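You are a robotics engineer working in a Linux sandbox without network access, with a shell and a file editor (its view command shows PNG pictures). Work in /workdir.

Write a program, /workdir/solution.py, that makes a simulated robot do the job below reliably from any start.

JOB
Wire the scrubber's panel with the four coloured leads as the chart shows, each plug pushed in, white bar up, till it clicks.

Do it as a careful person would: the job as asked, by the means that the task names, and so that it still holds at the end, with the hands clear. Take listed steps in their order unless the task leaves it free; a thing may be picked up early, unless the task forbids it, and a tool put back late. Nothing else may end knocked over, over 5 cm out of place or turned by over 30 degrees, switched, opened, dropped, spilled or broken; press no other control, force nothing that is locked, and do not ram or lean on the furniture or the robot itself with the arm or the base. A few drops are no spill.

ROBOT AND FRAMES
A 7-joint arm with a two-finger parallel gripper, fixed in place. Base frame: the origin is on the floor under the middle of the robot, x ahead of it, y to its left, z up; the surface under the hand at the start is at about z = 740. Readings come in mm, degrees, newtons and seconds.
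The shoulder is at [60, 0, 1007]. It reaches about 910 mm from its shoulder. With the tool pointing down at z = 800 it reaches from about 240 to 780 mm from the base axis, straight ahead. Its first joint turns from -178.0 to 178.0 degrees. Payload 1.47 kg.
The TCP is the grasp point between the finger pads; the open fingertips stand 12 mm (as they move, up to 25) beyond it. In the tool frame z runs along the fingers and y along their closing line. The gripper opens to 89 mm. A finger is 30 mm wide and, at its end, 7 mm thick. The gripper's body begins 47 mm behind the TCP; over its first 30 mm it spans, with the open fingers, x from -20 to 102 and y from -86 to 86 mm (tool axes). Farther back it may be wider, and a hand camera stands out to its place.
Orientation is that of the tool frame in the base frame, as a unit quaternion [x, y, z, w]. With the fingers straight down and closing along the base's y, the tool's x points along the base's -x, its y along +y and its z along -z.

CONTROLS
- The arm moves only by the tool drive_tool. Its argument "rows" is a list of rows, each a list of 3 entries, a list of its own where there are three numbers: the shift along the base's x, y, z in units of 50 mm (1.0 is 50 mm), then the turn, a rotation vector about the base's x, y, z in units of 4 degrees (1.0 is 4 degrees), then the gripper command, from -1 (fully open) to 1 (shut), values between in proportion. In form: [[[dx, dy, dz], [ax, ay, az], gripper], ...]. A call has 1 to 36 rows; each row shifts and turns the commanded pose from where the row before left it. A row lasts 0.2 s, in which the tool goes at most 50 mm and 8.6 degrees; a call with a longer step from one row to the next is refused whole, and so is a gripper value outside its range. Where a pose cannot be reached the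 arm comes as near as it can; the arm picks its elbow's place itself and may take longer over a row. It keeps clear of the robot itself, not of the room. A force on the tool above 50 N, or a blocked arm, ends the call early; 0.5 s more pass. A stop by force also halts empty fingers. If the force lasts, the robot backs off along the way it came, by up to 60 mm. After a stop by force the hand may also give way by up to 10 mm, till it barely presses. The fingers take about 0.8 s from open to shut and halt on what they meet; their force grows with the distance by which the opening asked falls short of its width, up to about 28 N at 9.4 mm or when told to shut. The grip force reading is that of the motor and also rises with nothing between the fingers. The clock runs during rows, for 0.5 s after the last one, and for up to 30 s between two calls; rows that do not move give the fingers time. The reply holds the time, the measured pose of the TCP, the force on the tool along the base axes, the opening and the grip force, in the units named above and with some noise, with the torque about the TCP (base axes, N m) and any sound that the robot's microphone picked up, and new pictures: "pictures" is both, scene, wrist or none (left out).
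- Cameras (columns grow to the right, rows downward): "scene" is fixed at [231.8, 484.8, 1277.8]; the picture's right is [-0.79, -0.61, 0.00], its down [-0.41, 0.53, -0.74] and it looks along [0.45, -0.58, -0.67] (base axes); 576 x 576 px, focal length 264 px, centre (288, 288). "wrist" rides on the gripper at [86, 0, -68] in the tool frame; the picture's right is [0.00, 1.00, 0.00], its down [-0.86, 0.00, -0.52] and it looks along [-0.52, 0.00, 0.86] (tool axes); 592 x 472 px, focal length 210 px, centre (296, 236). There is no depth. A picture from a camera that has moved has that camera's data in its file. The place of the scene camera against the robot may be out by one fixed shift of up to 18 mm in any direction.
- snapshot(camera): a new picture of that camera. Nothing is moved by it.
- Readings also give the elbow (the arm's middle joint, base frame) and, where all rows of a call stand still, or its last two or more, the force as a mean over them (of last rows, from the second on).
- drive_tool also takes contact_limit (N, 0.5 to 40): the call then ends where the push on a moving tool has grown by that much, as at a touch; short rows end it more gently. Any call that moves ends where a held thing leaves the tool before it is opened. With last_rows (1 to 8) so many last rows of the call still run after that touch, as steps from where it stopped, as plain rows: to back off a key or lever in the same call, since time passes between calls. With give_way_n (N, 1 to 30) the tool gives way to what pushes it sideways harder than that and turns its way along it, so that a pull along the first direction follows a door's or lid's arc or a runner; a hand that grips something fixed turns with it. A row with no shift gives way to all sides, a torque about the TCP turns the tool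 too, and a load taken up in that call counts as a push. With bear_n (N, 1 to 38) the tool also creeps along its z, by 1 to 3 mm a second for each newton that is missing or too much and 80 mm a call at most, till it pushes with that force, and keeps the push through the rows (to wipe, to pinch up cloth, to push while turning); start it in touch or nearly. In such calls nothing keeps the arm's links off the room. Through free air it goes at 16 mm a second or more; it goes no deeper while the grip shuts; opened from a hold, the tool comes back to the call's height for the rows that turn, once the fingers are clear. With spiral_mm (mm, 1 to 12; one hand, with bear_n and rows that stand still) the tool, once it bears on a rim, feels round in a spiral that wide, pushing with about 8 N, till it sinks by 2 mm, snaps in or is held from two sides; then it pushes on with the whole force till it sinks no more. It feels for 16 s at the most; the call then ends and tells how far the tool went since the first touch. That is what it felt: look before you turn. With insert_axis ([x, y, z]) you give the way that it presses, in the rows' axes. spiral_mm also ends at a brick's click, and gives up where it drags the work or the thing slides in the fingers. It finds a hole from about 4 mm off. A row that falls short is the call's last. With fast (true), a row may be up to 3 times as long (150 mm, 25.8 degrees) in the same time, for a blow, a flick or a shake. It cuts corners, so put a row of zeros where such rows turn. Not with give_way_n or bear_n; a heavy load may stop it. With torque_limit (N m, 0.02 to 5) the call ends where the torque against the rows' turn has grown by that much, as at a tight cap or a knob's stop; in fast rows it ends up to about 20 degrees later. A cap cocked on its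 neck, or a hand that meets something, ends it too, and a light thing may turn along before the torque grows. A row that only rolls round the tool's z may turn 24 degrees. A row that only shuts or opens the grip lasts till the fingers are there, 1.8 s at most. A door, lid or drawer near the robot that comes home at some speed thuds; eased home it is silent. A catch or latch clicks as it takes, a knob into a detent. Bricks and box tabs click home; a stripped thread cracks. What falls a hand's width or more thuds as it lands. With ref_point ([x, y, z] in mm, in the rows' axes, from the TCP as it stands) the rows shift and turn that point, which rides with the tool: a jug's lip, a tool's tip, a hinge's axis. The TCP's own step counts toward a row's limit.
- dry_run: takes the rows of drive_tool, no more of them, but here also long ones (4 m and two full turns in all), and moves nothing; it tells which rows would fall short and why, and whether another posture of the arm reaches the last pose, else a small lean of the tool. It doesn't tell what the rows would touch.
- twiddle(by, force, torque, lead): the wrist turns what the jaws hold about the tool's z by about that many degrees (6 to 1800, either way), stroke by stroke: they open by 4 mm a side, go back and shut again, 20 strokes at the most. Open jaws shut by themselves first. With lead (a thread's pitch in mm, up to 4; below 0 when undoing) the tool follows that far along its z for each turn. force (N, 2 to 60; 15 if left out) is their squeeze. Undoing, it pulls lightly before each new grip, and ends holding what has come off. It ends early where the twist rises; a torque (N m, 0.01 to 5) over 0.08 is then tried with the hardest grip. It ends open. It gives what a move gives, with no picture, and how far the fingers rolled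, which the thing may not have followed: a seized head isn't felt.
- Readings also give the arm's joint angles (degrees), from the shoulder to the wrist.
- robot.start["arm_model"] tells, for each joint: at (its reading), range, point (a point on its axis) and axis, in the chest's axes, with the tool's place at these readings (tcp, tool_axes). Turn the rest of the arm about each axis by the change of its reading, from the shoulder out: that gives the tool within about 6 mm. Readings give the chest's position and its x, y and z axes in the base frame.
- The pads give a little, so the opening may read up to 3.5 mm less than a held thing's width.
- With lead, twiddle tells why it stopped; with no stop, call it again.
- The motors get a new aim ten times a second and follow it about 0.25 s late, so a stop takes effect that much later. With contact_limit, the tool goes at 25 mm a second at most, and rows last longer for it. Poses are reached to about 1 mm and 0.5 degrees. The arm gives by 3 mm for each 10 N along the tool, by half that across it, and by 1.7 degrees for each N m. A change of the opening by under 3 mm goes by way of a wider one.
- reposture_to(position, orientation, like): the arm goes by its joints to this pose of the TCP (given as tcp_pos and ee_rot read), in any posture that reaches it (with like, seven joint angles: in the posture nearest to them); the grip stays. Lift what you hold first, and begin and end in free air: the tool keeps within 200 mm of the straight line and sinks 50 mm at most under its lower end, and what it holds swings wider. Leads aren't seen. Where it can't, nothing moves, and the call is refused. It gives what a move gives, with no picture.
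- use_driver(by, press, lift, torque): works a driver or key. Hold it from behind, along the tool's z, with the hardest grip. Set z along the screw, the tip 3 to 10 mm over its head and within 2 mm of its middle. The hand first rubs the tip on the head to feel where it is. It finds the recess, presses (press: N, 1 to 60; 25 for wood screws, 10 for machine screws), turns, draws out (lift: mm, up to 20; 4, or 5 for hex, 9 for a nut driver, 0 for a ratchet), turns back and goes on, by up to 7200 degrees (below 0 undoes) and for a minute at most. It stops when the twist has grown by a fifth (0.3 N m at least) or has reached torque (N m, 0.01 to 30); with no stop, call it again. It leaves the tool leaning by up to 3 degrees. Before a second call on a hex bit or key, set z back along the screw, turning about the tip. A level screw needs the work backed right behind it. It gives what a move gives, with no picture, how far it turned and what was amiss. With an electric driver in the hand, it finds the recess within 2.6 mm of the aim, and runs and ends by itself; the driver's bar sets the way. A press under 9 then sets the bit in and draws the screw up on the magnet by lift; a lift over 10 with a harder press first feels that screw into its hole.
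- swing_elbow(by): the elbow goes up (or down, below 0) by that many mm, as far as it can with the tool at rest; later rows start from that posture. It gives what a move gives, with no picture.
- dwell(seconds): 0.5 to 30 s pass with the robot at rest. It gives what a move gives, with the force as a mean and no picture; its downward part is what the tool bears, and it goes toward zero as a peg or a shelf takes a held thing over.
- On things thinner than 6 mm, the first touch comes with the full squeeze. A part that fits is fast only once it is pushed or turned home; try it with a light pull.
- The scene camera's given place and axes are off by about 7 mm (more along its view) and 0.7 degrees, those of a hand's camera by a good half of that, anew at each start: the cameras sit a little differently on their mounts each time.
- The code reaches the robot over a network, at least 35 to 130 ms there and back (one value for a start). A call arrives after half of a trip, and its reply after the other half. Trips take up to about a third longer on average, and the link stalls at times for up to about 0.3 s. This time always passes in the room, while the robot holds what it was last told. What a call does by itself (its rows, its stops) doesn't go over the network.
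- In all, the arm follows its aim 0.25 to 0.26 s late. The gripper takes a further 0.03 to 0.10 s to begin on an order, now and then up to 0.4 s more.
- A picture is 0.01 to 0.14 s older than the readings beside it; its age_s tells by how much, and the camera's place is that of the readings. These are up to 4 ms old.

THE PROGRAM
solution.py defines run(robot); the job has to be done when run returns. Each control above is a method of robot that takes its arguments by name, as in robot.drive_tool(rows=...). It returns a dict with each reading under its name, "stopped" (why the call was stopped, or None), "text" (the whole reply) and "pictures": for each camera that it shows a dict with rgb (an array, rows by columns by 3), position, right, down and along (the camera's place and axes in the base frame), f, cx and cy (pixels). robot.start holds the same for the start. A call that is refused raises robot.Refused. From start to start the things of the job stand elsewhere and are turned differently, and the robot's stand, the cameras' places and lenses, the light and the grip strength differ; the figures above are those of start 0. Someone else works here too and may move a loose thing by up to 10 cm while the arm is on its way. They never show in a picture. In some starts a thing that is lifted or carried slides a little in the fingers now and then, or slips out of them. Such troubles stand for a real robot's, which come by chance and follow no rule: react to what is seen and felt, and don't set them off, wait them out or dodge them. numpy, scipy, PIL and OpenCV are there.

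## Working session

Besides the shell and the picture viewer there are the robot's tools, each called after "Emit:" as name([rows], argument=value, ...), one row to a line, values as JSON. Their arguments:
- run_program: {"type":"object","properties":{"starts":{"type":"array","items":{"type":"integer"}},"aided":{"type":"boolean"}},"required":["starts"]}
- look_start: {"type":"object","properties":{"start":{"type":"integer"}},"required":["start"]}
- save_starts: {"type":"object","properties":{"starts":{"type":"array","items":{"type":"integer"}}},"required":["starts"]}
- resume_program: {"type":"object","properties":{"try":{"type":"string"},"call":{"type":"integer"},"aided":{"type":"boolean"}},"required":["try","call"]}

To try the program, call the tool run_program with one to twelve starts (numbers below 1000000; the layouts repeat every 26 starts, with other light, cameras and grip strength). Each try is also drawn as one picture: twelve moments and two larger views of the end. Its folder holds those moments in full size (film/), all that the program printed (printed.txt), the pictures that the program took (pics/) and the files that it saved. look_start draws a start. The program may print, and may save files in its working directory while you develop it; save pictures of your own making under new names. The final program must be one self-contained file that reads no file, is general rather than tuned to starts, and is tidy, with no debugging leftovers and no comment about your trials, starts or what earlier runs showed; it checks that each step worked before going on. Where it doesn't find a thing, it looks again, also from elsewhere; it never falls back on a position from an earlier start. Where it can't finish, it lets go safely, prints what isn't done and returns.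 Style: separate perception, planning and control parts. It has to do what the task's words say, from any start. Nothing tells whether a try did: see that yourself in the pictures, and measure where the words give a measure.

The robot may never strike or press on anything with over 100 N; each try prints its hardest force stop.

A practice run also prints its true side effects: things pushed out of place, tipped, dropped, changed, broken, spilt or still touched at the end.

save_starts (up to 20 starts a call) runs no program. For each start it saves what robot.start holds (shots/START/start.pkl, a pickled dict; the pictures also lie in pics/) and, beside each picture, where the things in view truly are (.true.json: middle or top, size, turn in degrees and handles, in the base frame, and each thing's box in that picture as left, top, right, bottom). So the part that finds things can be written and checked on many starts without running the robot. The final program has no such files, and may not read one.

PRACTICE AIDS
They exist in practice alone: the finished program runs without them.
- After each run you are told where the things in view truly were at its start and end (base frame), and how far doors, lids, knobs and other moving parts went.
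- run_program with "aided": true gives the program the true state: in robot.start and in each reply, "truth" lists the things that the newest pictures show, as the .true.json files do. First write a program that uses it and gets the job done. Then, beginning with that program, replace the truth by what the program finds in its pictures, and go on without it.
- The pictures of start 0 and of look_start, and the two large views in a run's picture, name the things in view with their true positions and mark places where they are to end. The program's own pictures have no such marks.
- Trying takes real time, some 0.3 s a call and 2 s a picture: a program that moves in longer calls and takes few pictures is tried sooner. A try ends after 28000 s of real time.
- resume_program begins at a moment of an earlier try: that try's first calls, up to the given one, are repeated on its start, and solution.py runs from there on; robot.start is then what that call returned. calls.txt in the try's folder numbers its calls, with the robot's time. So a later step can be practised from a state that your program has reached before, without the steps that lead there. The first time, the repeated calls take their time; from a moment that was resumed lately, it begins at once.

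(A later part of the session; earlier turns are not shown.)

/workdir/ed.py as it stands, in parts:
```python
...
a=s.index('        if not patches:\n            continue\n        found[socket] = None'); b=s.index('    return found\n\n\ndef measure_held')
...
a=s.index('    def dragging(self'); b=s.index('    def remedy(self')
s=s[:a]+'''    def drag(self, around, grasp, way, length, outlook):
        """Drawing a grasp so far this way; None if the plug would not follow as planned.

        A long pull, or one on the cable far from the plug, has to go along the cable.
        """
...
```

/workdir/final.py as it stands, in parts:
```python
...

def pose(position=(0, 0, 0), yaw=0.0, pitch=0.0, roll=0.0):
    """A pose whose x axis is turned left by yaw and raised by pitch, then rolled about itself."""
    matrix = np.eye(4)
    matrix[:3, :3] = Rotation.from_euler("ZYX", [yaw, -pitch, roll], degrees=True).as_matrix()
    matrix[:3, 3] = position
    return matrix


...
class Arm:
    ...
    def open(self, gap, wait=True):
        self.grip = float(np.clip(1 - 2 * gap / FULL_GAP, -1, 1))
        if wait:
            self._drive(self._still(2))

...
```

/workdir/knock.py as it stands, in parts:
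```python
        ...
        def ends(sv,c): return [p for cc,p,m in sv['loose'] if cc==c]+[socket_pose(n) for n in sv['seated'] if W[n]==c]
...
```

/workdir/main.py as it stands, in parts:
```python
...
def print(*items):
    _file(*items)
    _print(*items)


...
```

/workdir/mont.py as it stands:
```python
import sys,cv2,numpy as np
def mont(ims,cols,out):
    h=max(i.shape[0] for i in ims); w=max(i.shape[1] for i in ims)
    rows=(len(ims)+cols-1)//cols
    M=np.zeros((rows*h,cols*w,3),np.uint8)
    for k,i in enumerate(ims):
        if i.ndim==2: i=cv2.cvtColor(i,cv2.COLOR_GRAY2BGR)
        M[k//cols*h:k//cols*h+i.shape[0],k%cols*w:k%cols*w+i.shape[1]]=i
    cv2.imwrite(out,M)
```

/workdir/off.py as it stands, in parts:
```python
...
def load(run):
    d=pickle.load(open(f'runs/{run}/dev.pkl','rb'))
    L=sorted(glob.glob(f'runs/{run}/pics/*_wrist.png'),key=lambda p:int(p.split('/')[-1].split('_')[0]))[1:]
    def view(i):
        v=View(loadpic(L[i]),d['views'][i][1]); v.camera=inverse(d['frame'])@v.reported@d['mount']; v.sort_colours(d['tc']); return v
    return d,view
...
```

```bash
cd /workdir && cat > ends.py <<'EOF'
# ends.py RUN start:yaw:x:y ... (x, y = true end place of the PUMP plug): crops of all eight sockets from each try's last pictures
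import sys,glob,json,cv2,numpy as np
from mont import mont
Y=np.array([290,190,75,25,-25,-75,-190,-290.])
ims=[]
for arg in sys.argv[2:]:
    st,yaw,x,y=arg.split(':'); yaw=np.radians(float(yaw))
    left=np.array([-np.sin(yaw),np.cos(yaw),0]); p0=np.array([float(x),float(y),780.])
    fs=sorted(glob.glob(f'runs/{sys.argv[1]}_start{st}/pics/*_wrist.json'),key=lambda f:int(f.split('/')[-1].split('_')[0]))[-5:]
    for j,sy in enumerate(Y):
        p=p0+(sy-290)*left; best=None
        for f in fs:
            c=json.load(open(f)); d=p-c['position']; z=d@c['along']
            u,v=d@c['right']/z*c['f']+c['cx'],d@c['down']/z*c['f']+c['cy']
            cost=np.linalg.norm(d)+(1e3 if not(30<u<560 and 30<v<330) else 0)
            if best is None or cost<best[0]: best=(cost,f,u,v,z,c)
        _,f,u,v,z,c=best
        im=cv2.imread(f[:-5]+'.png')
        q=p+10*np.array([np.cos(yaw),np.sin(yaw),0])-c['position']; zz=q@c['along']
        du,dv=q@c['right']/zz*c['f']+c['cx']-u,q@c['down']/zz*c['f']+c['cy']-v
        M=cv2.getRotationMatrix2D((u,v),np.degrees(np.arctan2(dv,du))+90,2.3*z/c['f']); M[:,2]+=np.array([75,70])-[u,v]
        t=cv2.warpAffine(im,M,(150,110),flags=cv2.INTER_CUBIC)
        if j==0: cv2.putText(t,st,(2,105),0,0.5,(255,255,255),2)
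        ims.append(t)
mont(ims,8,'v/a.png')
EOF
python3 ends.py 037 182:0:562:240 184:45:299:637 188:45:405:532 189:45:369:496 190:45:334:602 191:45:298:567 192:45:334:532 195:45:298:567 197:45:334:602 198:45:299:567 199:45:334:532 203:45:404:461
```

```text
(no output)
```

View /workdir/v/a.png

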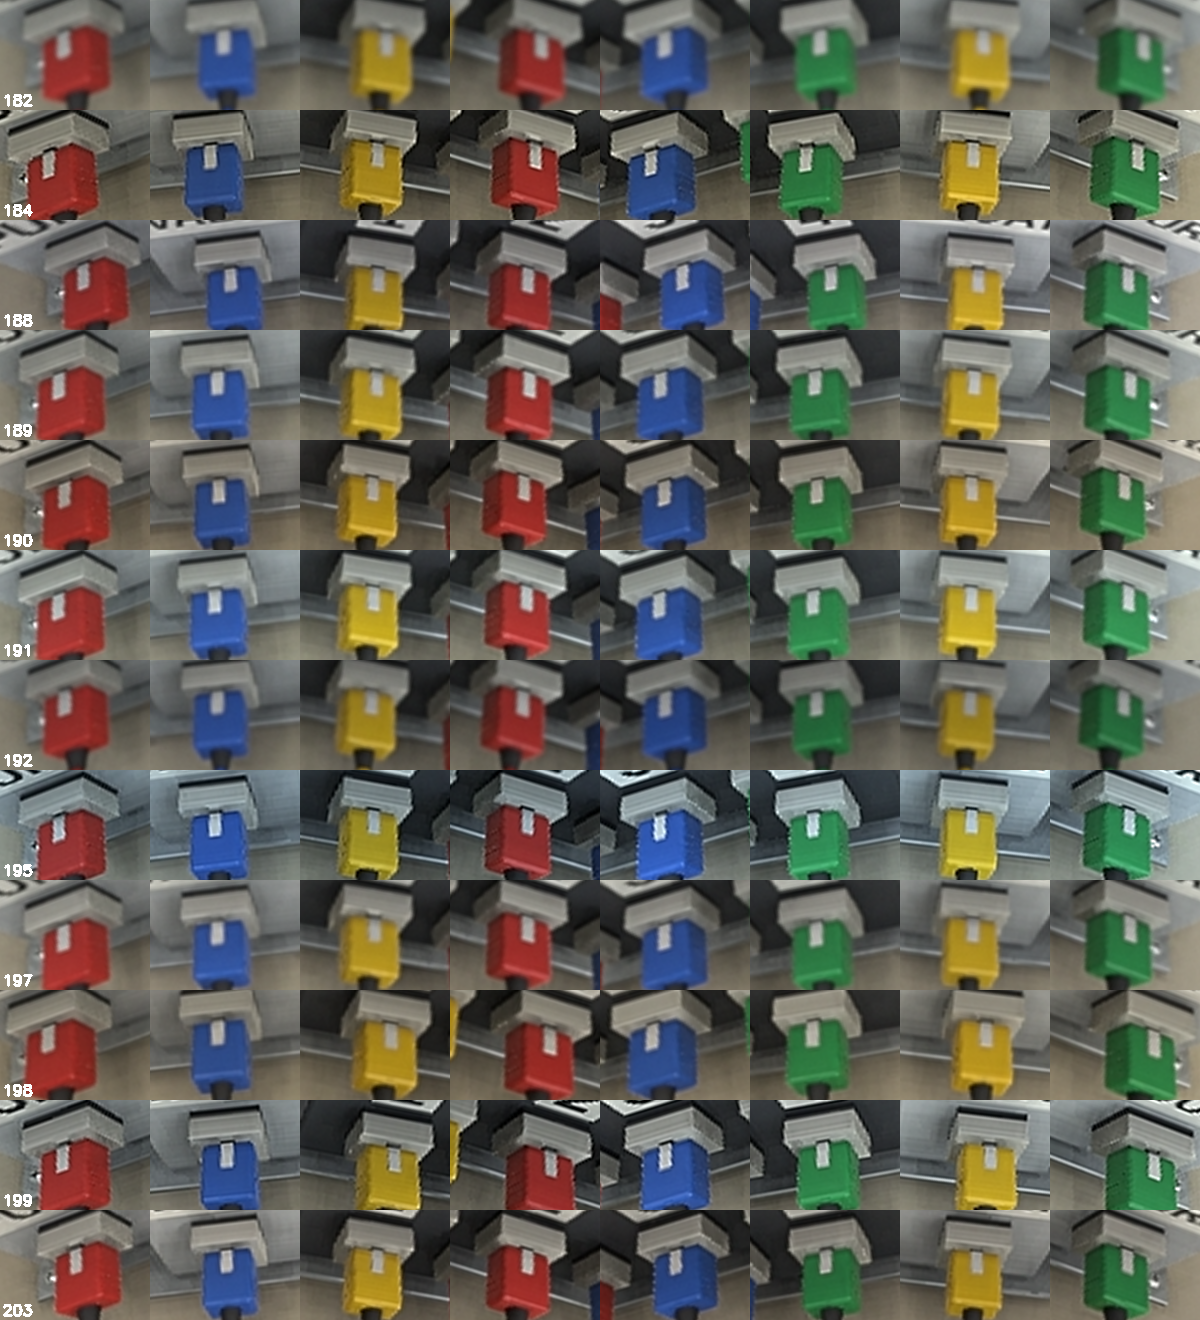

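```bash
cd /workdir && python3 - <<'EOF'
import glob,json,cv2,numpy as np
fs=sorted(glob.glob('runs/037_start184/pics/*_wrist.json'),key=lambda f:int(f.split('/')[-1].split('_')[0]))[:8]
f=max(fs,key=lambda f:json.load(open(f))['along'][2]); print(f)
im=cv2.imread(f[:-5]+'.png')[::-1,::-1]
cv2.imwrite('v/b.png',cv2.resize(im[110:430,60:540],None,fx=2.4,fy=2.4,interpolation=cv2.INTER_CUBIC))
EOF
```

```text
runs/037_start184/pics/022_wrist.json
```

View /workdir/v/b.png

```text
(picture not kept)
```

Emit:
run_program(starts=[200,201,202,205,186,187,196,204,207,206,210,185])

```text
start 200: the program ran to its end; ended at 626 s after 348 calls; force stops 0; side effects: none; picture: runs/038_start200/film.png
truly, at the start (base frame, mm): red lead middle [375.0, -83.0, 743.0]; red plug middle [481.0, -16.0, 748.0], turned -165.0 degrees; red plug middle [497.0, -118.0, 748.0], turned -159.0 degrees; blue lead middle [409.0, 161.0, 743.0]; blue plug middle [530.0, 199.0, 748.0], turned 174.0 degrees; blue plug middle [518.0, 96.0, 748.0], turned 178.0 degrees; yellow lead middle [360.0, -358.0, 743.0]; yellow plug middle [486.0, -360.0, 748.0], turned 150.0 degrees; yellow plug middle [442.0, -455.0, 748.0], turned 153.0 degrees; green lead middle [341.0, -201.0, 743.0]; green plug middle [464.0, -166.0, 748.0], turned 164.0 degrees; green plug middle [445.0, -268.0, 748.0], turned 166.0 degrees; wiring chart middle [869.0, -150.0, 910.0], turned -90.0 degrees
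truly, at the end (base frame, mm): red lead middle [467.0, 6.0, 763.0]; red plug middle [562.0, 140.0, 780.0], turned -49.0 degrees; red plug middle [562.0, -125.0, 780.0], turned -32.0 degrees; blue lead middle [458.0, -68.0, 759.0]; blue plug middle [562.0, 40.0, 780.0], turned -26.0 degrees; blue plug middle [562.0, -175.0, 780.0], turned 38.0 degrees; yellow lead middle [466.0, -210.0, 765.0]; yellow plug middle [562.0, -75.0, 780.0], turned -41.0 degrees; yellow plug middle [562.0, -340.0, 780.0], turned 163.0 degrees; green lead middle [459.0, -330.0, 759.0]; green plug middle [562.0, -225.0, 780.0], turned -70.0 degrees; green plug middle [562.0, -440.0, 780.0], turned 50.0 degrees
All eight plugs are home.

start 201: the program ran to its end; ended at 847 s after 427 calls; force stops 0; side effects: none; picture: runs/038_start201/film.png
truly, at the start (base frame, mm): red lead middle [433.0, 234.0, 743.0]; red plug middle [409.0, 358.0, 748.0], turned -100.0 degrees; red plug middle [510.0, 334.0, 748.0], turned -99.0 degrees; blue lead middle [235.0, 507.0, 743.0]; blue plug middle [295.0, 618.0, 748.0], turned -142.0 degrees; blue plug middle [358.0, 536.0, 748.0], turned -138.0 degrees; yellow lead middle [596.0, 18.0, 745.0]; yellow plug middle [608.0, 146.0, 749.0], turned -118.0 degrees; yellow plug middle [693.0, 92.0, 748.0], turned -134.0 degrees; green lead middle [592.0, 144.0, 743.0]; green plug middle [562.0, 267.0, 748.0], turned -97.0 degrees; green plug middle [664.0, 248.0, 748.0], turned -103.0 degrees
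truly, at the end (base frame, mm): red lead middle [397.0, 405.0, 763.0]; red plug middle [369.0, 567.0, 780.0], turned -28.0 degrees; red plug middle [556.0, 380.0, 780.0], turned 120.0 degrees; blue lead middle [443.0, 347.0, 761.0]; blue plug middle [440.0, 496.0, 780.0], turned -42.0 degrees; blue plug middle [592.0, 344.0, 780.0], turned 122.0 degrees; yellow lead middle [547.0, 254.0, 763.0]; yellow plug middle [521.0, 415.0, 780.0], turned -98.0 degrees; yellow plug middle [708.0, 228.0, 780.0], turned 92.0 degrees; green lead middle [630.0, 160.0, 759.0]; green plug middle [627.0, 309.0, 780.0], turned 121.0 degrees; green plug middle [779.0, 157.0, 780.0], turned 139.0 degrees
All eight plugs are home.

start 202: the program ran to its end; ended at 751 s after 396 calls; force stops 0; side effects: none; picture: runs/038_start202/film.png
truly, at the start (base frame, mm): red lead middle [430.0, 316.0, 743.0]; red plug middle [471.0, 436.0, 748.0], turned -130.0 degrees; red plug middle [547.0, 365.0, 748.0], turned -129.0 degrees; blue lead middle [268.0, 383.0, 743.0]; blue plug middle [250.0, 508.0, 748.0], turned -106.0 degrees; blue plug middle [350.0, 479.0, 748.0], turned -102.0 degrees; yellow lead middle [726.0, 5.0, 743.0]; yellow plug middle [692.0, 127.0, 748.0], turned -104.0 degrees; yellow plug middle [795.0, 111.0, 748.0], turned -100.0 degrees; green lead middle [584.0, 158.0, 743.0]; green plug middle [603.0, 283.0, 748.0], turned -121.0 degrees; green plug middle [690.0, 227.0, 748.0], turned -125.0 degrees
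truly, at the end (base frame, mm): red lead middle [397.0, 405.0, 763.0]; red plug middle [369.0, 567.0, 780.0], turned 8.0 degrees; red plug middle [557.0, 380.0, 780.0], turned -15.0 degrees; blue lead middle [443.0, 347.0, 759.0]; blue plug middle [440.0, 496.0, 780.0], turned 20.0 degrees; blue plug middle [592.0, 344.0, 780.0], turned -3.0 degrees; yellow lead middle [547.0, 254.0, 762.0]; yellow plug middle [521.0, 415.0, 780.0], turned 24.0 degrees; yellow plug middle [709.0, 228.0, 780.0], turned 109.0 degrees; green lead middle [630.0, 160.0, 760.0]; green plug middle [627.0, 309.0, 780.0], turned 55.0 degrees; green plug middle [779.0, 157.0, 780.0], turned -69.0 degrees
All eight plugs are home.

start 205: the program ran to its end; ended at 699 s after 387 calls; force stops 0; side effects: none; picture: runs/038_start205/film.png
truly, at the start (base frame, mm): red lead middle [310.0, 358.0, 743.0]; red plug middle [386.0, 459.0, 748.0], turned -147.0 degrees; red plug middle [436.0, 369.0, 748.0], turned -146.0 degrees; blue lead middle [239.0, 507.0, 743.0]; blue plug middle [287.0, 624.0, 748.0], turned -136.0 degrees; blue plug middle [359.0, 549.0, 748.0], turned -132.0 degrees; yellow lead middle [513.0, 123.0, 745.0]; yellow plug middle [525.0, 249.0, 748.0], turned -120.0 degrees; yellow plug middle [615.0, 197.0, 748.0], turned 129.0 degrees; green lead middle [493.0, 208.0, 743.0]; green plug middle [490.0, 334.0, 748.0], turned -113.0 degrees; green plug middle [586.0, 294.0, 748.0], turned -115.0 degrees
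truly, at the end (base frame, mm): red lead middle [363.0, 442.0, 759.0]; red plug middle [334.0, 602.0, 780.0], turned -26.0 degrees; red plug middle [521.0, 415.0, 780.0], turned -35.0 degrees; blue lead middle [407.0, 382.0, 760.0]; blue plug middle [405.0, 532.0, 780.0], turned -7.0 degrees; blue plug middle [557.0, 380.0, 780.0], turned -29.0 degrees; yellow lead middle [513.0, 290.0, 759.0]; yellow plug middle [486.0, 450.0, 780.0], turned -8.0 degrees; yellow plug middle [673.0, 263.0, 780.0], turned 132.0 degrees; green lead middle [592.0, 198.0, 758.0]; green plug middle [592.0, 344.0, 780.0], turned 63.0 degrees; green plug middle [744.0, 192.0, 779.0], turned 33.0 degrees
All eight plugs are home.

start 186: the program ran to its end; ended at 1065 s after 554 calls; force stops 0; side effects: none; picture: runs/038_start186/film.png
truly, at the start (base frame, mm): red lead middle [451.0, 167.0, 745.0]; red plug middle [425.0, 290.0, 748.0], turned -48.0 degrees; red plug middle [527.0, 269.0, 748.0], turned -114.0 degrees; blue lead middle [359.0, 333.0, 743.0]; blue plug middle [424.0, 432.0, 748.0], turned 40.0 degrees; blue plug middle [491.0, 353.0, 748.0], turned 13.0 degrees; yellow lead middle [523.0, -54.0, 742.0]; yellow plug middle [578.0, 60.0, 748.0], turned -166.0 degrees; yellow plug middle [645.0, -20.0, 748.0], turned -140.0 degrees; green lead middle [503.0, 102.0, 745.0]; green plug middle [573.0, 207.0, 749.0], turned -150.0 degrees; green plug middle [630.0, 118.0, 748.0], turned -168.0 degrees
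truly, at the end (base frame, mm): red lead middle [440.0, 296.0, 766.0]; red plug middle [405.0, 461.0, 780.0], turned 92.0 degrees; red plug middle [592.0, 273.0, 780.0], turned 42.0 degrees; blue lead middle [469.0, 259.0, 761.0]; blue plug middle [475.0, 390.0, 780.0], turned 52.0 degrees; blue plug middle [627.0, 238.0, 780.0], turned 135.0 degrees; yellow lead middle [582.0, 147.0, 766.0]; yellow plug middle [557.0, 309.0, 780.0], turned 74.0 degrees; yellow plug middle [744.0, 122.0, 780.0], turned 103.0 degrees; green lead middle [663.0, 56.0, 759.0]; green plug middle [663.0, 203.0, 780.0], turned 72.0 degrees; green plug middle [815.0, 51.0, 780.0], turned 33.0 degrees
Setback with a green plug: the plug has slid too far in the fingers
All eight plugs are home.

start 187: the program ran to its end; ended at 1023 s after 538 calls; force stops 0; side effects: none; picture: runs/038_start187/film.png
truly, at the start (base frame, mm): red lead middle [394.0, 291.0, 743.0]; red plug middle [415.0, 415.0, 748.0], turned -120.0 degrees; red plug middle [501.0, 358.0, 748.0], turned -119.0 degrees; blue lead middle [300.0, 437.0, 743.0]; blue plug middle [285.0, 562.0, 748.0], turned -107.0 degrees; blue plug middle [384.0, 531.0, 748.0], turned -103.0 degrees; yellow lead middle [543.0, 1.0, 742.0]; yellow plug middle [574.0, 123.0, 748.0], turned -127.0 degrees; yellow plug middle [655.0, 59.0, 748.0], turned -77.0 degrees; green lead middle [505.0, 117.0, 743.0]; green plug middle [497.0, 228.0, 748.0], turned 68.0 degrees; green plug middle [600.0, 213.0, 748.0], turned 61.0 degrees
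truly, at the end (base frame, mm): red lead middle [397.0, 407.0, 759.0]; red plug middle [369.0, 567.0, 780.0], turned -10.0 degrees; red plug middle [557.0, 380.0, 780.0], turned -15.0 degrees; blue lead middle [441.0, 348.0, 760.0]; blue plug middle [440.0, 496.0, 780.0], turned 106.0 degrees; blue plug middle [592.0, 344.0, 780.0], turned -17.0 degrees; yellow lead middle [548.0, 253.0, 762.0]; yellow plug middle [521.0, 415.0, 780.0], turned 44.0 degrees; yellow plug middle [709.0, 228.0, 780.0], turned -81.0 degrees; green lead middle [621.0, 172.0, 760.0]; green plug middle [627.0, 309.0, 780.0], turned -7.0 degrees; green plug middle [779.0, 157.0, 780.0], turned -24.0 degrees
Setback with a green plug: the arm was stopped: stopped in row 4: the force on the tool changed by as much as was asked; the commanded pose now lies on the row's line, as far along as the tool got
The arm kept its posture: a call was refused: it found no way there; nothing moved
All eight plugs are home.

start 196: the program ran to its end; ended at 727 s after 399 calls; force stops 0; side effects: none; picture: runs/038_start196/film.png
truly, at the start (base frame, mm): red lead middle [429.0, -158.0, 743.0]; red plug middle [538.0, -93.0, 748.0], turned -170.0 degrees; red plug middle [550.0, -196.0, 748.0], turned -169.0 degrees; blue lead middle [468.0, 188.0, 743.0]; blue plug middle [594.0, 191.0, 748.0], turned 157.0 degrees; blue plug middle [554.0, 95.0, 748.0], turned 162.0 degrees; yellow lead middle [315.0, -410.0, 743.0]; yellow plug middle [440.0, -391.0, 748.0], turned 138.0 degrees; yellow plug middle [412.0, -491.0, 748.0], turned 175.0 degrees; green lead middle [385.0, -321.0, 743.0]; green plug middle [488.0, -275.0, 748.0], turned 4.0 degrees; green plug middle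 [508.0, -377.0, 748.0], turned -32.0 degrees
truly, at the end (base frame, mm): red lead middle [467.0, -44.0, 763.0]; red plug middle [562.0, 90.0, 780.0], turned -78.0 degrees; red plug middle [562.0, -175.0, 780.0], turned 9.0 degrees; blue lead middle [458.0, -117.0, 759.0]; blue plug middle [562.0, -10.0, 780.0], turned -65.0 degrees; blue plug middle [562.0, -225.0, 780.0], turned -69.0 degrees; yellow lead middle [466.0, -260.0, 766.0]; yellow plug middle [562.0, -125.0, 780.0], turned -61.0 degrees; green plug middle [562.0, -275.0, 780.0], turned -161.0 degrees
All eight plugs are home.

start 204: the program ran to its end; ended at 878 s after 459 calls; force stops 0; side effects: none; picture: runs/038_start204/film.png
truly, at the start (base frame, mm): red lead middle [328.0, 281.0, 743.0]; red plug middle [324.0, 407.0, 748.0], turned -108.0 degrees; red plug middle [420.0, 368.0, 748.0], turned -110.0 degrees; blue lead middle [167.0, 442.0, 743.0]; blue plug middle [217.0, 558.0, 748.0], turned -137.0 degrees; blue plug middle [287.0, 482.0, 748.0], turned -133.0 degrees; yellow lead middle [547.0, 108.0, 743.0]; yellow plug middle [578.0, 231.0, 748.0], turned -134.0 degrees; yellow plug middle [660.0, 166.0, 748.0], turned -130.0 degrees; green lead middle [409.0, 182.0, 743.0]; green plug middle [450.0, 297.0, 748.0], turned -131.0 degrees; green plug middle [519.0, 241.0, 748.0], turned -135.0 degrees
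truly, at the end (base frame, mm): red lead middle [291.0, 441.0, 763.0]; red plug middle [263.0, 602.0, 780.0], turned 70.0 degrees; red plug middle [451.0, 415.0, 780.0], turned -16.0 degrees; blue lead middle [337.0, 382.0, 759.0]; blue plug middle [334.0, 532.0, 780.0], turned 14.0 degrees; blue plug middle [486.0, 380.0, 780.0], turned 32.0 degrees; yellow lead middle [441.0, 289.0, 765.0]; yellow plug middle [415.0, 450.0, 780.0], turned 74.0 degrees; yellow plug middle [602.0, 263.0, 780.0], turned 100.0 degrees; green lead middle [525.0, 194.0, 759.0]; green plug middle [521.0, 344.0, 780.0], turned 16.0 degrees; green plug middle [673.0, 192.0, 780.0], turned 47.0 degrees
All eight plugs are home.

start 207: the program ran to its end; ended at 745 s after 370 calls; force stops 0; side effects: none; picture: runs/038_start207/film.png
truly, at the start (base frame, mm): red lead middle [452.0, 287.0, 743.0]; red plug middle [522.0, 390.0, 748.0], turned -124.0 degrees; red plug middle [578.0, 302.0, 748.0], turned -136.0 degrees; blue lead middle [334.0, 407.0, 743.0]; blue plug middle [388.0, 521.0, 748.0], turned -140.0 degrees; blue plug middle [456.0, 442.0, 748.0], turned -135.0 degrees; yellow lead middle [472.0, 56.0, 742.0]; yellow plug middle [562.0, 139.0, 749.0], turned -162.0 degrees; yellow plug middle [599.0, 49.0, 748.0], turned -169.0 degrees; green lead middle [481.0, 179.0, 745.0]; green plug middle [498.0, 310.0, 749.0], turned -120.0 degrees; green plug middle [594.0, 236.0, 748.0], turned -115.0 degrees
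truly, at the end (base frame, mm): red lead middle [370.0, 435.0, 765.0]; red plug middle [334.0, 602.0, 780.0], turned 142.0 degrees; red plug middle [521.0, 415.0, 780.0], turned 129.0 degrees; blue lead middle [398.0, 399.0, 761.0]; blue plug middle [404.0, 532.0, 780.0], turned 131.0 degrees; blue plug middle [556.0, 380.0, 780.0], turned 143.0 degrees; yellow lead middle [511.0, 289.0, 766.0]; yellow plug middle [486.0, 450.0, 780.0], turned 158.0 degrees; yellow plug middle [673.0, 263.0, 780.0], turned 155.0 degrees; green lead middle [594.0, 196.0, 759.0]; green plug middle [592.0, 344.0, 780.0], turned 123.0 degrees; green plug middle [744.0, 192.0, 780.0], turned 167.0 degrees
All eight plugs are home.

start 206: the program ran to its end; ended at 765 s after 379 calls; force stops 0; side effects: none; picture: runs/038_start206/film.png
truly, at the start (base frame, mm): red lead middle [412.0, -18.0, 743.0]; red plug middle [537.0, -2.0, 748.0], turned 154.0 degrees; red plug middle [506.0, -102.0, 748.0], turned 166.0 degrees; blue lead middle [329.0, 42.0, 745.0]; blue plug middle [404.0, 143.0, 748.0], turned -131.0 degrees; blue plug middle [455.0, 52.0, 748.0], turned -149.0 degrees; yellow lead middle [334.0, -325.0, 745.0]; yellow plug middle [428.0, -241.0, 748.0], turned -59.0 degrees; yellow plug middle [459.0, -340.0, 748.0], turned -162.0 degrees; green lead middle [406.0, -330.0, 743.0]; green plug middle [515.0, -265.0, 748.0], turned -172.0 degrees; green plug middle [525.0, -369.0, 748.0], turned 152.0 degrees
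truly, at the end (base frame, mm): red lead middle [468.0, 6.0, 758.0]; red plug middle [562.0, 140.0, 779.0], turned 16.0 degrees; red plug middle [562.0, -125.0, 780.0], turned -10.0 degrees; blue lead middle [458.0, -68.0, 761.0]; blue plug middle [562.0, 40.0, 780.0], turned -17.0 degrees; blue plug middle [562.0, -175.0, 780.0], turned 33.0 degrees; yellow lead middle [467.0, -207.0, 763.0]; yellow plug middle [562.0, -75.0, 780.0], turned 56.0 degrees; yellow plug middle [562.0, -340.0, 780.0], turned 21.0 degrees; green lead middle [458.0, -332.0, 759.0]; green plug middle [562.0, -225.0, 780.0], turned 50.0 degrees; green plug middle [562.0, -440.0, 780.0], turned -12.0 degrees
All eight plugs are home.

start 210: the program ran to its end; ended at 3042 s after 1443 calls; force stops 0; side effects: none; picture: runs/038_start210/film.png
truly, at the start (base frame, mm): red lead middle [314.0, 355.0, 743.0]; red plug middle [314.0, 482.0, 748.0], turned -112.0 degrees; red plug middle [409.0, 439.0, 748.0], turned -114.0 degrees; blue lead middle [171.0, 505.0, 743.0]; blue plug middle [182.0, 631.0, 748.0], turned -119.0 degrees; blue plug middle [273.0, 580.0, 748.0], turned -115.0 degrees; yellow lead middle [550.0, 144.0, 743.0]; yellow plug middle [648.0, 225.0, 748.0], turned -170.0 degrees; yellow plug middle [675.0, 124.0, 748.0], turned -166.0 degrees; green lead middle [393.0, 348.0, 745.0]; green plug middle [495.0, 422.0, 748.0], turned -128.0 degrees; green plug middle [515.0, 320.0, 748.0], turned -30.0 degrees
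truly, at the end (base frame, mm): red lead middle [397.0, 433.0, 766.0]; red plug middle [257.0, 443.0, 753.0], turned -128.0 degrees; red plug middle [486.0, 329.0, 754.0], turned 165.0 degrees; blue lead middle [365.0, 427.0, 763.0]; blue plug middle [369.0, 567.0, 780.0], turned -10.0 degrees; blue plug middle [521.0, 415.0, 781.0], turned -138.0 degrees; yellow lead middle [477.0, 325.0, 758.0]; yellow plug middle [450.0, 484.0, 779.0], turned 30.0 degrees; yellow plug middle [638.0, 298.0, 780.0], turned -44.0 degrees; green lead middle [549.0, 270.0, 760.0]; green plug middle [557.0, 380.0, 780.0], turned -28.0 degrees; green plug middle [708.0, 228.0, 780.0], turned -50.0 degrees
ed; the commanded pose now lies on the row's line, as far along as the tool got
Setback with a red plug: the arm was stopped: stopped in row 4: the held thing left the tool; the commanded pose is now the measured one
Setback with a red plug: the arm was stopped: stopped in row 18: the force on the tool changed by as much as was asked; the commanded pose now lies on the row's line, as far along as the tool got
Setback with a red plug: the fingers did not close squarely on the plug's cable alone
Setback with a red plug: the fingers did not close squarely on the plug's cable alone
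Setback with a red plug: the arm was stopped: stopped in row 4: the force on the tool changed by as much as was asked; the commanded pose now lies on the row's line, as far along as the tool got
Setback with a red plug: something is under the fingers
Setback with a red plug: the arm was stopped: stopped in row 4: the force on the tool changed by as much as was asked; the commanded pose now lies on the row's line, as far along as the tool got
Setback with a red plug: the arm was stopped: stopped in row 2: the force on the tool changed by as much as was asked; the commanded pose now lies on the row's line, as far along as the tool got
Setback with a red plug: the fingers did not close squarely on the plug's cable alone
Setback with a red plug: the fingers did not close squarely on the plug's cable alone
Setback with a red plug: the fingers did not close squarely on the plug's cable alone
Setback with a red plug: the fingers did not close squarely on the plug's cable alone
Setback with a red plug: the fingers did not close squarely on the plug's cable alone
Setback with a red plug: the fingers did not close squarely on the plug's cable alone
Setback with a red plug: the fingers did not close squarely on the plug's cable alone
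Setback with a red plug: the fingers did not close squarely on the plug's cable alone
Setback with a red plug: the fingers did not close squarely on the plug's cable alone
Setback with a red plug: the arm was stopped: stopped in row 7: the force on the tool changed by as much as was asked; the commanded pose now lies on the row's line, as far along as the tool got
Setback with a red plug: the fingers did not close squarely on the plug's cable alone
Setback with a red plug: the plug is no longer where it was
Setback with a red plug: out of reach
Setback with a red plug: out of reach
Not done: there is no plug in socket PUMP.
Not done: there is no plug in socket 2.

start 185: the program ran to its end; ended at 720 s after 376 calls; force stops 0; side effects: none; picture: runs/038_start185/film.png
truly, at the start (base frame, mm): red lead middle [322.0, 335.0, 743.0]; red plug middle [415.0, 421.0, 748.0], turned -158.0 degrees; red plug middle [448.0, 322.0, 748.0], turned -157.0 degrees; blue lead middle [232.0, 449.0, 743.0]; blue plug middle [290.0, 561.0, 748.0], turned -142.0 degrees; blue plug middle [355.0, 479.0, 748.0], turned -137.0 degrees; yellow lead middle [522.0, 184.0, 745.0]; yellow plug middle [612.0, 270.0, 748.0], turned -116.0 degrees; yellow plug middle [650.0, 173.0, 748.0], turned 74.0 degrees; green lead middle [420.0, 205.0, 743.0]; green plug middle [519.0, 283.0, 748.0], turned -165.0 degrees; green plug middle [544.0, 182.0, 748.0], turned -170.0 degrees
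truly, at the end (base frame, mm): red lead middle [397.0, 407.0, 758.0]; red plug middle [369.0, 567.0, 779.0], turned 58.0 degrees; red plug middle [556.0, 380.0, 780.0], turned 108.0 degrees; blue lead middle [443.0, 347.0, 759.0]; blue plug middle [440.0, 496.0, 780.0], turned 126.0 degrees; blue plug middle [592.0, 344.0, 780.0], turned 96.0 degrees; yellow lead middle [548.0, 254.0, 762.0]; yellow plug middle [521.0, 415.0, 780.0], turned -28.0 degrees; yellow plug middle [708.0, 228.0, 780.0], turned 113.0 degrees; green lead middle [629.0, 160.0, 760.0]; green plug middle [627.0, 309.0, 780.0], turned 105.0 degrees; green plug middle [779.0, 157.0, 780.0], turned 84.0 degrees
All eight plugs are home.
```

```bash
cd /workdir && cat runs/038_start210/printed.txt | cut -c1-150 | cat -n; ls runs/038_start210/pics | wc -l; cmp solution.py final_v10.py && echo same
```

```text
     1	Setback with a red plug: the plug has slid too far in the fingers
     2	Setback with a red plug: the arm was stopped: stopped in row 11: the force on the tool changed by as much as was asked; the commanded pose now lies on
     3	Setback with a red plug: the arm was stopped: stopped in row 10: the force on the tool changed by as much as was asked; the commanded pose now lies on
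     4	Setback with a red plug: the arm was stopped: stopped in row 9: the force on the tool changed by as much as was asked; the commanded pose now lies on 
     5	Setback with a red plug: the arm was stopped: stopped in row 4: the held thing left the tool; the commanded pose is now the measured one
     6	Setback with a red plug: the arm was stopped: stopped in row 18: the force on the tool changed by as much as was asked; the commanded pose now lies on
     7	Setback with a red plug: the fingers did not close squarely on the plug's cable alone
     8	Setback with a red plug: the fingers did not close squarely on the plug's cable alone
     9	Setback with a red plug: the arm was stopped: stopped in row 4: the force on the tool changed by as much as was asked; the commanded pose now lies on 
    10	Setback with a red plug: something is under the fingers
    11	Setback with a red plug: the arm was stopped: stopped in row 4: the force on the tool changed by as much as was asked; the commanded pose now lies on 
    12	Setback with a red plug: the arm was stopped: stopped in row 2: the force on the tool changed by as much as was asked; the commanded pose now lies on 
    13	Setback with a red plug: the fingers did not close squarely on the plug's cable alone
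    14	Setback with a red plug: the fingers did not close squarely on the plug's cable alone
    15	Setback with a red plug: the fingers did not close squarely on the plug's cable alone
    16	Setback with a red plug: the fingers did not close squarely on the plug's cable alone
    17	Setback with a red plug: the fingers did not close squarely on the plug's cable alone
    18	Setback with a red plug: the fingers did not close squarely on the plug's cable alone
    19	Setback with a red plug: the fingers did not close squarely on the plug's cable alone
    20	Setback with a red plug: the fingers did not close squarely on the plug's cable alone
    21	Setback with a red plug: the fingers did not close squarely on the plug's cable alone
    22	Setback with a red plug: the arm was stopped: stopped in row 7: the force on the tool changed by as much as was asked; the commanded pose now lies on 
    23	Setback with a red plug: the fingers did not close squarely on the plug's cable alone
    24	Setback with a red plug: the plug is no longer where it was
    25	Setback with a red plug: out of reach
    26	Setback with a red plug: out of reach
    27	Not done: there is no plug in socket PUMP.
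    28	Not done: there is no plug in socket 2.
526
same
```

View /workdir/runs/038_start210/film.png

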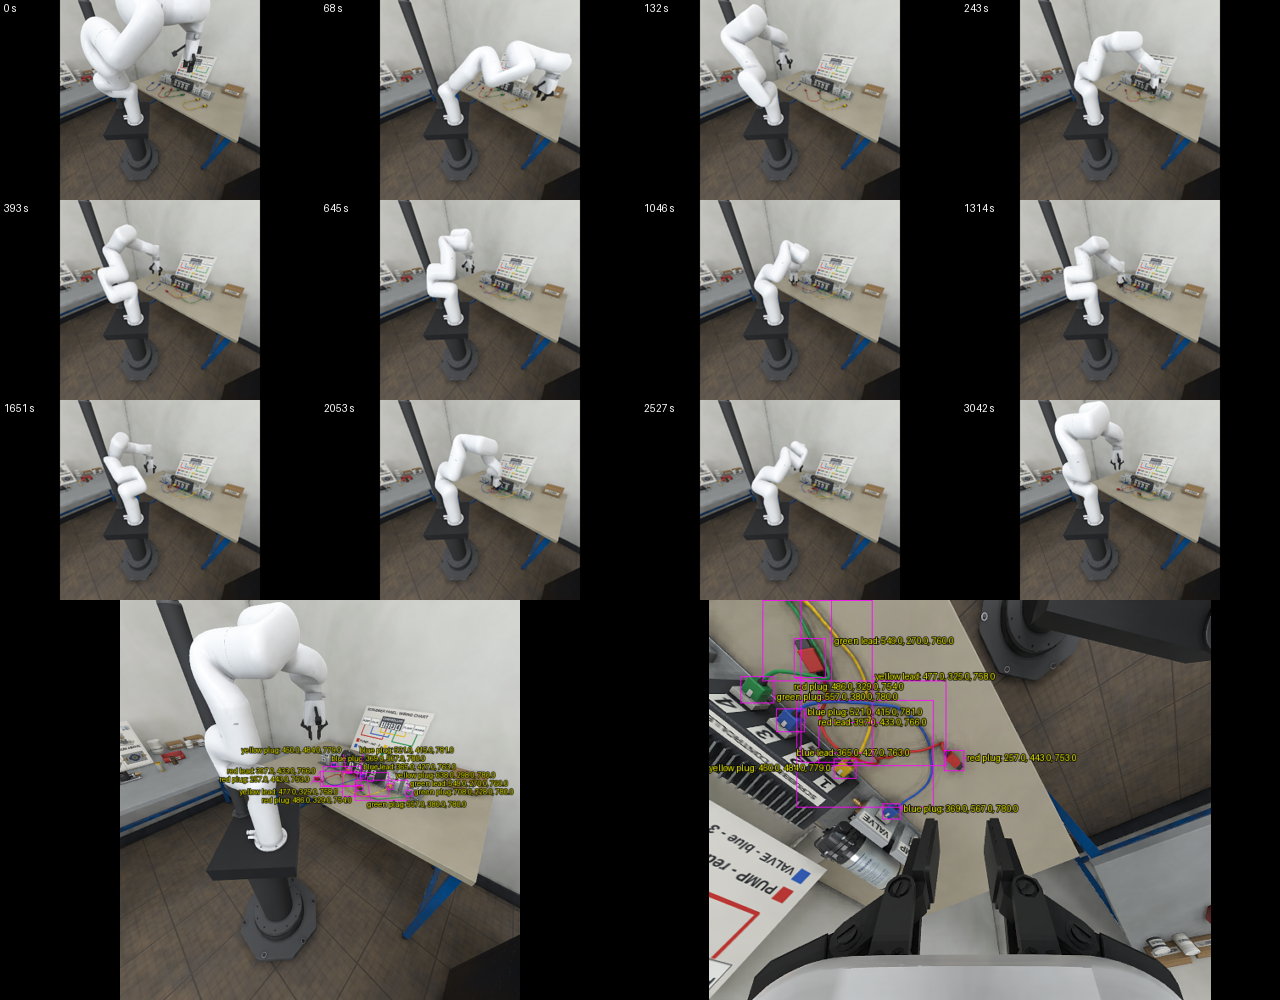

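```bash
cd /workdir && cat off.py clasp.py dec.py vs.py exp.sh rs.sh sub.py
```

```text
# offline replay of a run's surveys:  off.py run [survey numbers]
import sys,pickle,glob,time,json,cv2,numpy as np
from main import *
import main; main._file=main._print; print=main._print
from tools import loadpic
def load(run):
    d=pickle.load(open(f'runs/{run}/dev.pkl','rb'))
    L=sorted(glob.glob(f'runs/{run}/pics/*_wrist.png'),key=lambda p:int(p.split('/')[-1].split('_')[0]))[1:]
    def view(i):
        v=View(loadpic(L[i]),d['views'][i][1]); v.camera=inverse(d['frame'])@v.reported@d['mount']; v.sort_colours(d['tc']); return v
    return d,view
def table(d,view,k,refind=True):
    s=d['surveys'][k]; S=[view(i) for i in range(s['first'],s['last']+1)]; W=d['wiring']
    seated={n:Plug(*p) for n,p in s['seated'].items()}
    loose=[Plug(*p) for p in s['loose']]
    if refind:
        known=[Plug(*p) for p in d['surveys'][k-1]['loose']] if k else []
        loose=[]
        for col in COLOURS:
            n=sum(w==col and j not in seated for j,w in enumerate(W)); loose+=find_plugs(S,col,n,seated,known) if n else []
    return S,Table(map_leads(S),loose,seated)
if __name__=='__main__':
    d,view=load(sys.argv[1])
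    for k in map(int,sys.argv[2:]):
        t=time.time(); S,T=table(d,view,k); t1=time.time()
        print('--- survey',k,'seated',sorted(T.seated))
        for p in d['surveys'][k]['loose']: print('  was',describe(Plug(*p)))
        for p in T.loose: print('  now',describe(p))
        st=Planner(Reach(d['frame'],d['surveys'][k]['side']),T,d['wiring'],[]).next_step()
        class A: reply={'time_s':0}
        if st: log_step(st,A)
        print('times %.1f %.1f'%(t1-t,time.time()-t1))
import glob,pickle,gzip,sys,re,numpy as np
from main import *
import main; main._file=lambda *a:None
import builtins; print=builtins.print
def tables(run):
    C=pickle.load(gzip.open(f'cache/{run}.pkl'))
    for t in C['tables']:
        s=t['s']
        yield C,s,Table({c:HeightMap(h.astype(np.float32)/4) for c,h in t['leads'].items()},[Plug(*p) for p in s['loose']],{n:Plug(*p) for n,p in s['seated'].items()})
def clasps(T,plug,goal):
    course=trace_cable(T.leads[plug.colour],plug,240)
    way=np.linspace(plug.place,goal,120); out=[]
    own=T.leads[plug.colour]
    for c,lead in T.leads.items():
        if c==plug.colour: continue
        passes=ndimage.label(ndimage.binary_closing(lead.at(way)>0,iterations=3))[1]
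        pts=np.array([transform(plug.pose,[x,0,0]) for x in (-14,-20)]+[p[:3,3] for p in course])
        pts=np.concatenate([np.linspace(a,b,3,endpoint=False) for a,b in zip(pts,pts[1:])])
        hit=np.flatnonzero(lead.at(pts)>0)
        if len(hit) and passes:
            near=pts[hit[0]]+plane_grid(np.arange(-12,13,2.),np.arange(-12,13,2.),0).reshape(-1,3)
            a,b=lead.at(near),own.at(near)
            out.append((c,passes,int(hit[0]*2),round(float(np.median(a[a>0])-np.median(b[b>0]))) if (b>0).any() and (a>0).any() else None,T.anchored(c)))
    return out
if __name__=='__main__':
  for f in sorted(glob.glob('cache/*.pkl')):
    run=f[6:-4]; L=open(f'runs/{run}/log.txt').read().split('\n')
    steps={}; k=-1
    for i,l in enumerate(L):
        if l.startswith('SURVEY'): k=int(l.split()[1])
        if l.startswith('STEP insert') or l.startswith('STEP lay'): steps[k]=[l,'']
        if l.startswith('Setb') and k in steps: steps[k][1]=l[14:70]
    for k,(C,s,T) in enumerate(tables(run)):
        if k in steps:
            l=steps[k][0]; col=l.split()[2]; hand=np.array(re.search(r'hand \[(.*?)\]',l).group(1).split(),float); to=np.array(re.search(r'to \[(.*?)\]',l).group(1).split(),float)
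            plug=min((p for p in T.loose if p.colour==col),key=lambda p:np.linalg.norm(p.place-hand))
            r=clasps(T,plug,to)
            if r: print(run,k,l.split()[1],col,l.split()[5],plug.place.round()[:2],r,steps[k][1])
# dec.py out [run k ...] : planner decisions on cached surveys
import sys,glob,pickle,time
from clasp import *
out={}; sel=sys.argv[2:]
if sel and not sel[0].startswith('%'): main._file=builtins.print
for n,f in enumerate(sorted(glob.glob('cache/*.pkl'))):
    run=f[6:-4]
    if sel and (n%2!=int(sel[0][1]) if sel[0].startswith('%') else run!=sel[0]): continue
    for k,(C,s,T) in enumerate(tables(run)):
        if not T.loose or (sel[1:] and str(k) not in sel[1:]): continue
        st=Planner(Reach(C['frame'],s['side']),T,C['wiring'],[]).next_step()
        out[run,k]=st and (st.kind,st.grasp.plug.colour,st.grasp.part,st.socket,st.grasp.gap,st.grasp.hand[:3,3].round().tolist(),st.path[-1][:3,3].round().tolist(),round(float(st.cost),1))
        if sel[1:]: print(k,out[run,k])
pickle.dump(out,open(sys.argv[1],'wb'))
import sys,cv2,glob
from mont import mont
# vs.py run cols [crop] view-indexes
run=sys.argv[1]; cols=int(sys.argv[2]); ids=sys.argv[3:]; crop=ids[0]=='c'; ids=ids[crop:]
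L=sorted(glob.glob(f'runs/{run}/pics/*_wrist.png'),key=lambda p:int(p.split('/')[-1].split('_')[0]))[1:]
ims=[]
for i in ids:
    im=cv2.imread(L[int(i)])[::-1,::-1].copy()
    if crop: im=cv2.resize(im[110:260,211:381],None,fx=3,fy=3,interpolation=cv2.INTER_CUBIC)
    cv2.putText(im,i+' '+L[int(i)].split('/')[-1][:3],(5,20),0,0.7,(0,255,255),2); ims.append(im)
mont(ims,cols,'v/a.png')
# exp.sh run file : builds solution.py = main + calibration of run + experiment
cd /workdir; sh build.sh; python3 - "$1" "$2" <<'P'
import sys,pickle,numpy as np
d=pickle.load(open(f'runs/{sys.argv[1]}/dev.pkl','rb'))
s=open('main.py').read()+f'''
def prepared(robot):
    job=Job(robot); a=job.arm
    a.frame=np.array({d['frame'].tolist()}); a.mount=np.array({d['mount'].tolist()}); a.table_colour=np.array({d['tc'].tolist()}); job.wiring={d['wiring']}
    a.grip=1.0 if robot.start['grip_force']>10 else 1-2*robot.start['finger_gap']/FULL_GAP
    return job,a
def show(a,tag,held=np.eye(4),ref=np.zeros(3)):
    h=a.hand@held
    print(tag,'t',a.reply['time_s'],(h[:3,3]-ref).round(1),Rotation.from_matrix(h[:3,:3]).as_euler('ZYX',degrees=True).round(1),'F',(a.frame[:3,:3].T@a.reply['contact_force']).round(1),'gap',a.gap,'J',np.round(a.reply['joint angles']).astype(int).tolist())
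'''+open(sys.argv[2]).read()
open('solution.py','w').write(s)
P
# rs.sh NNN : summary of a batch
cd /workdir; for d in runs/$1_start*; do f=$d/log.txt; [ -f $f ] || f=$d/printed.txt; echo "== $d  steps $(grep -c ^STEP $f) t $(tail -1 $d/calls.txt | cut -d' ' -f2) winds $(grep -c 'wind wrist' $f)"; grep -E "^(Setb|No pic|Cannot|Not done|Traceback|STEP (lay|drag|roll|press))|heard pop|LIMIT|pulled" $f | cut -c1-${2:-130}; done
def sub(path, old, new):
    path='/workdir/src/'+{'a':'a_model','b':'b_perception','c':'c_plugs','d':'d_planning','e':'e_control','z':'z_dev'}[path]+'.py'
    s=open(path).read(); assert s.count(old)==1, (path, s.count(old), old); open(path,'w').write(s.replace(old,new))
```

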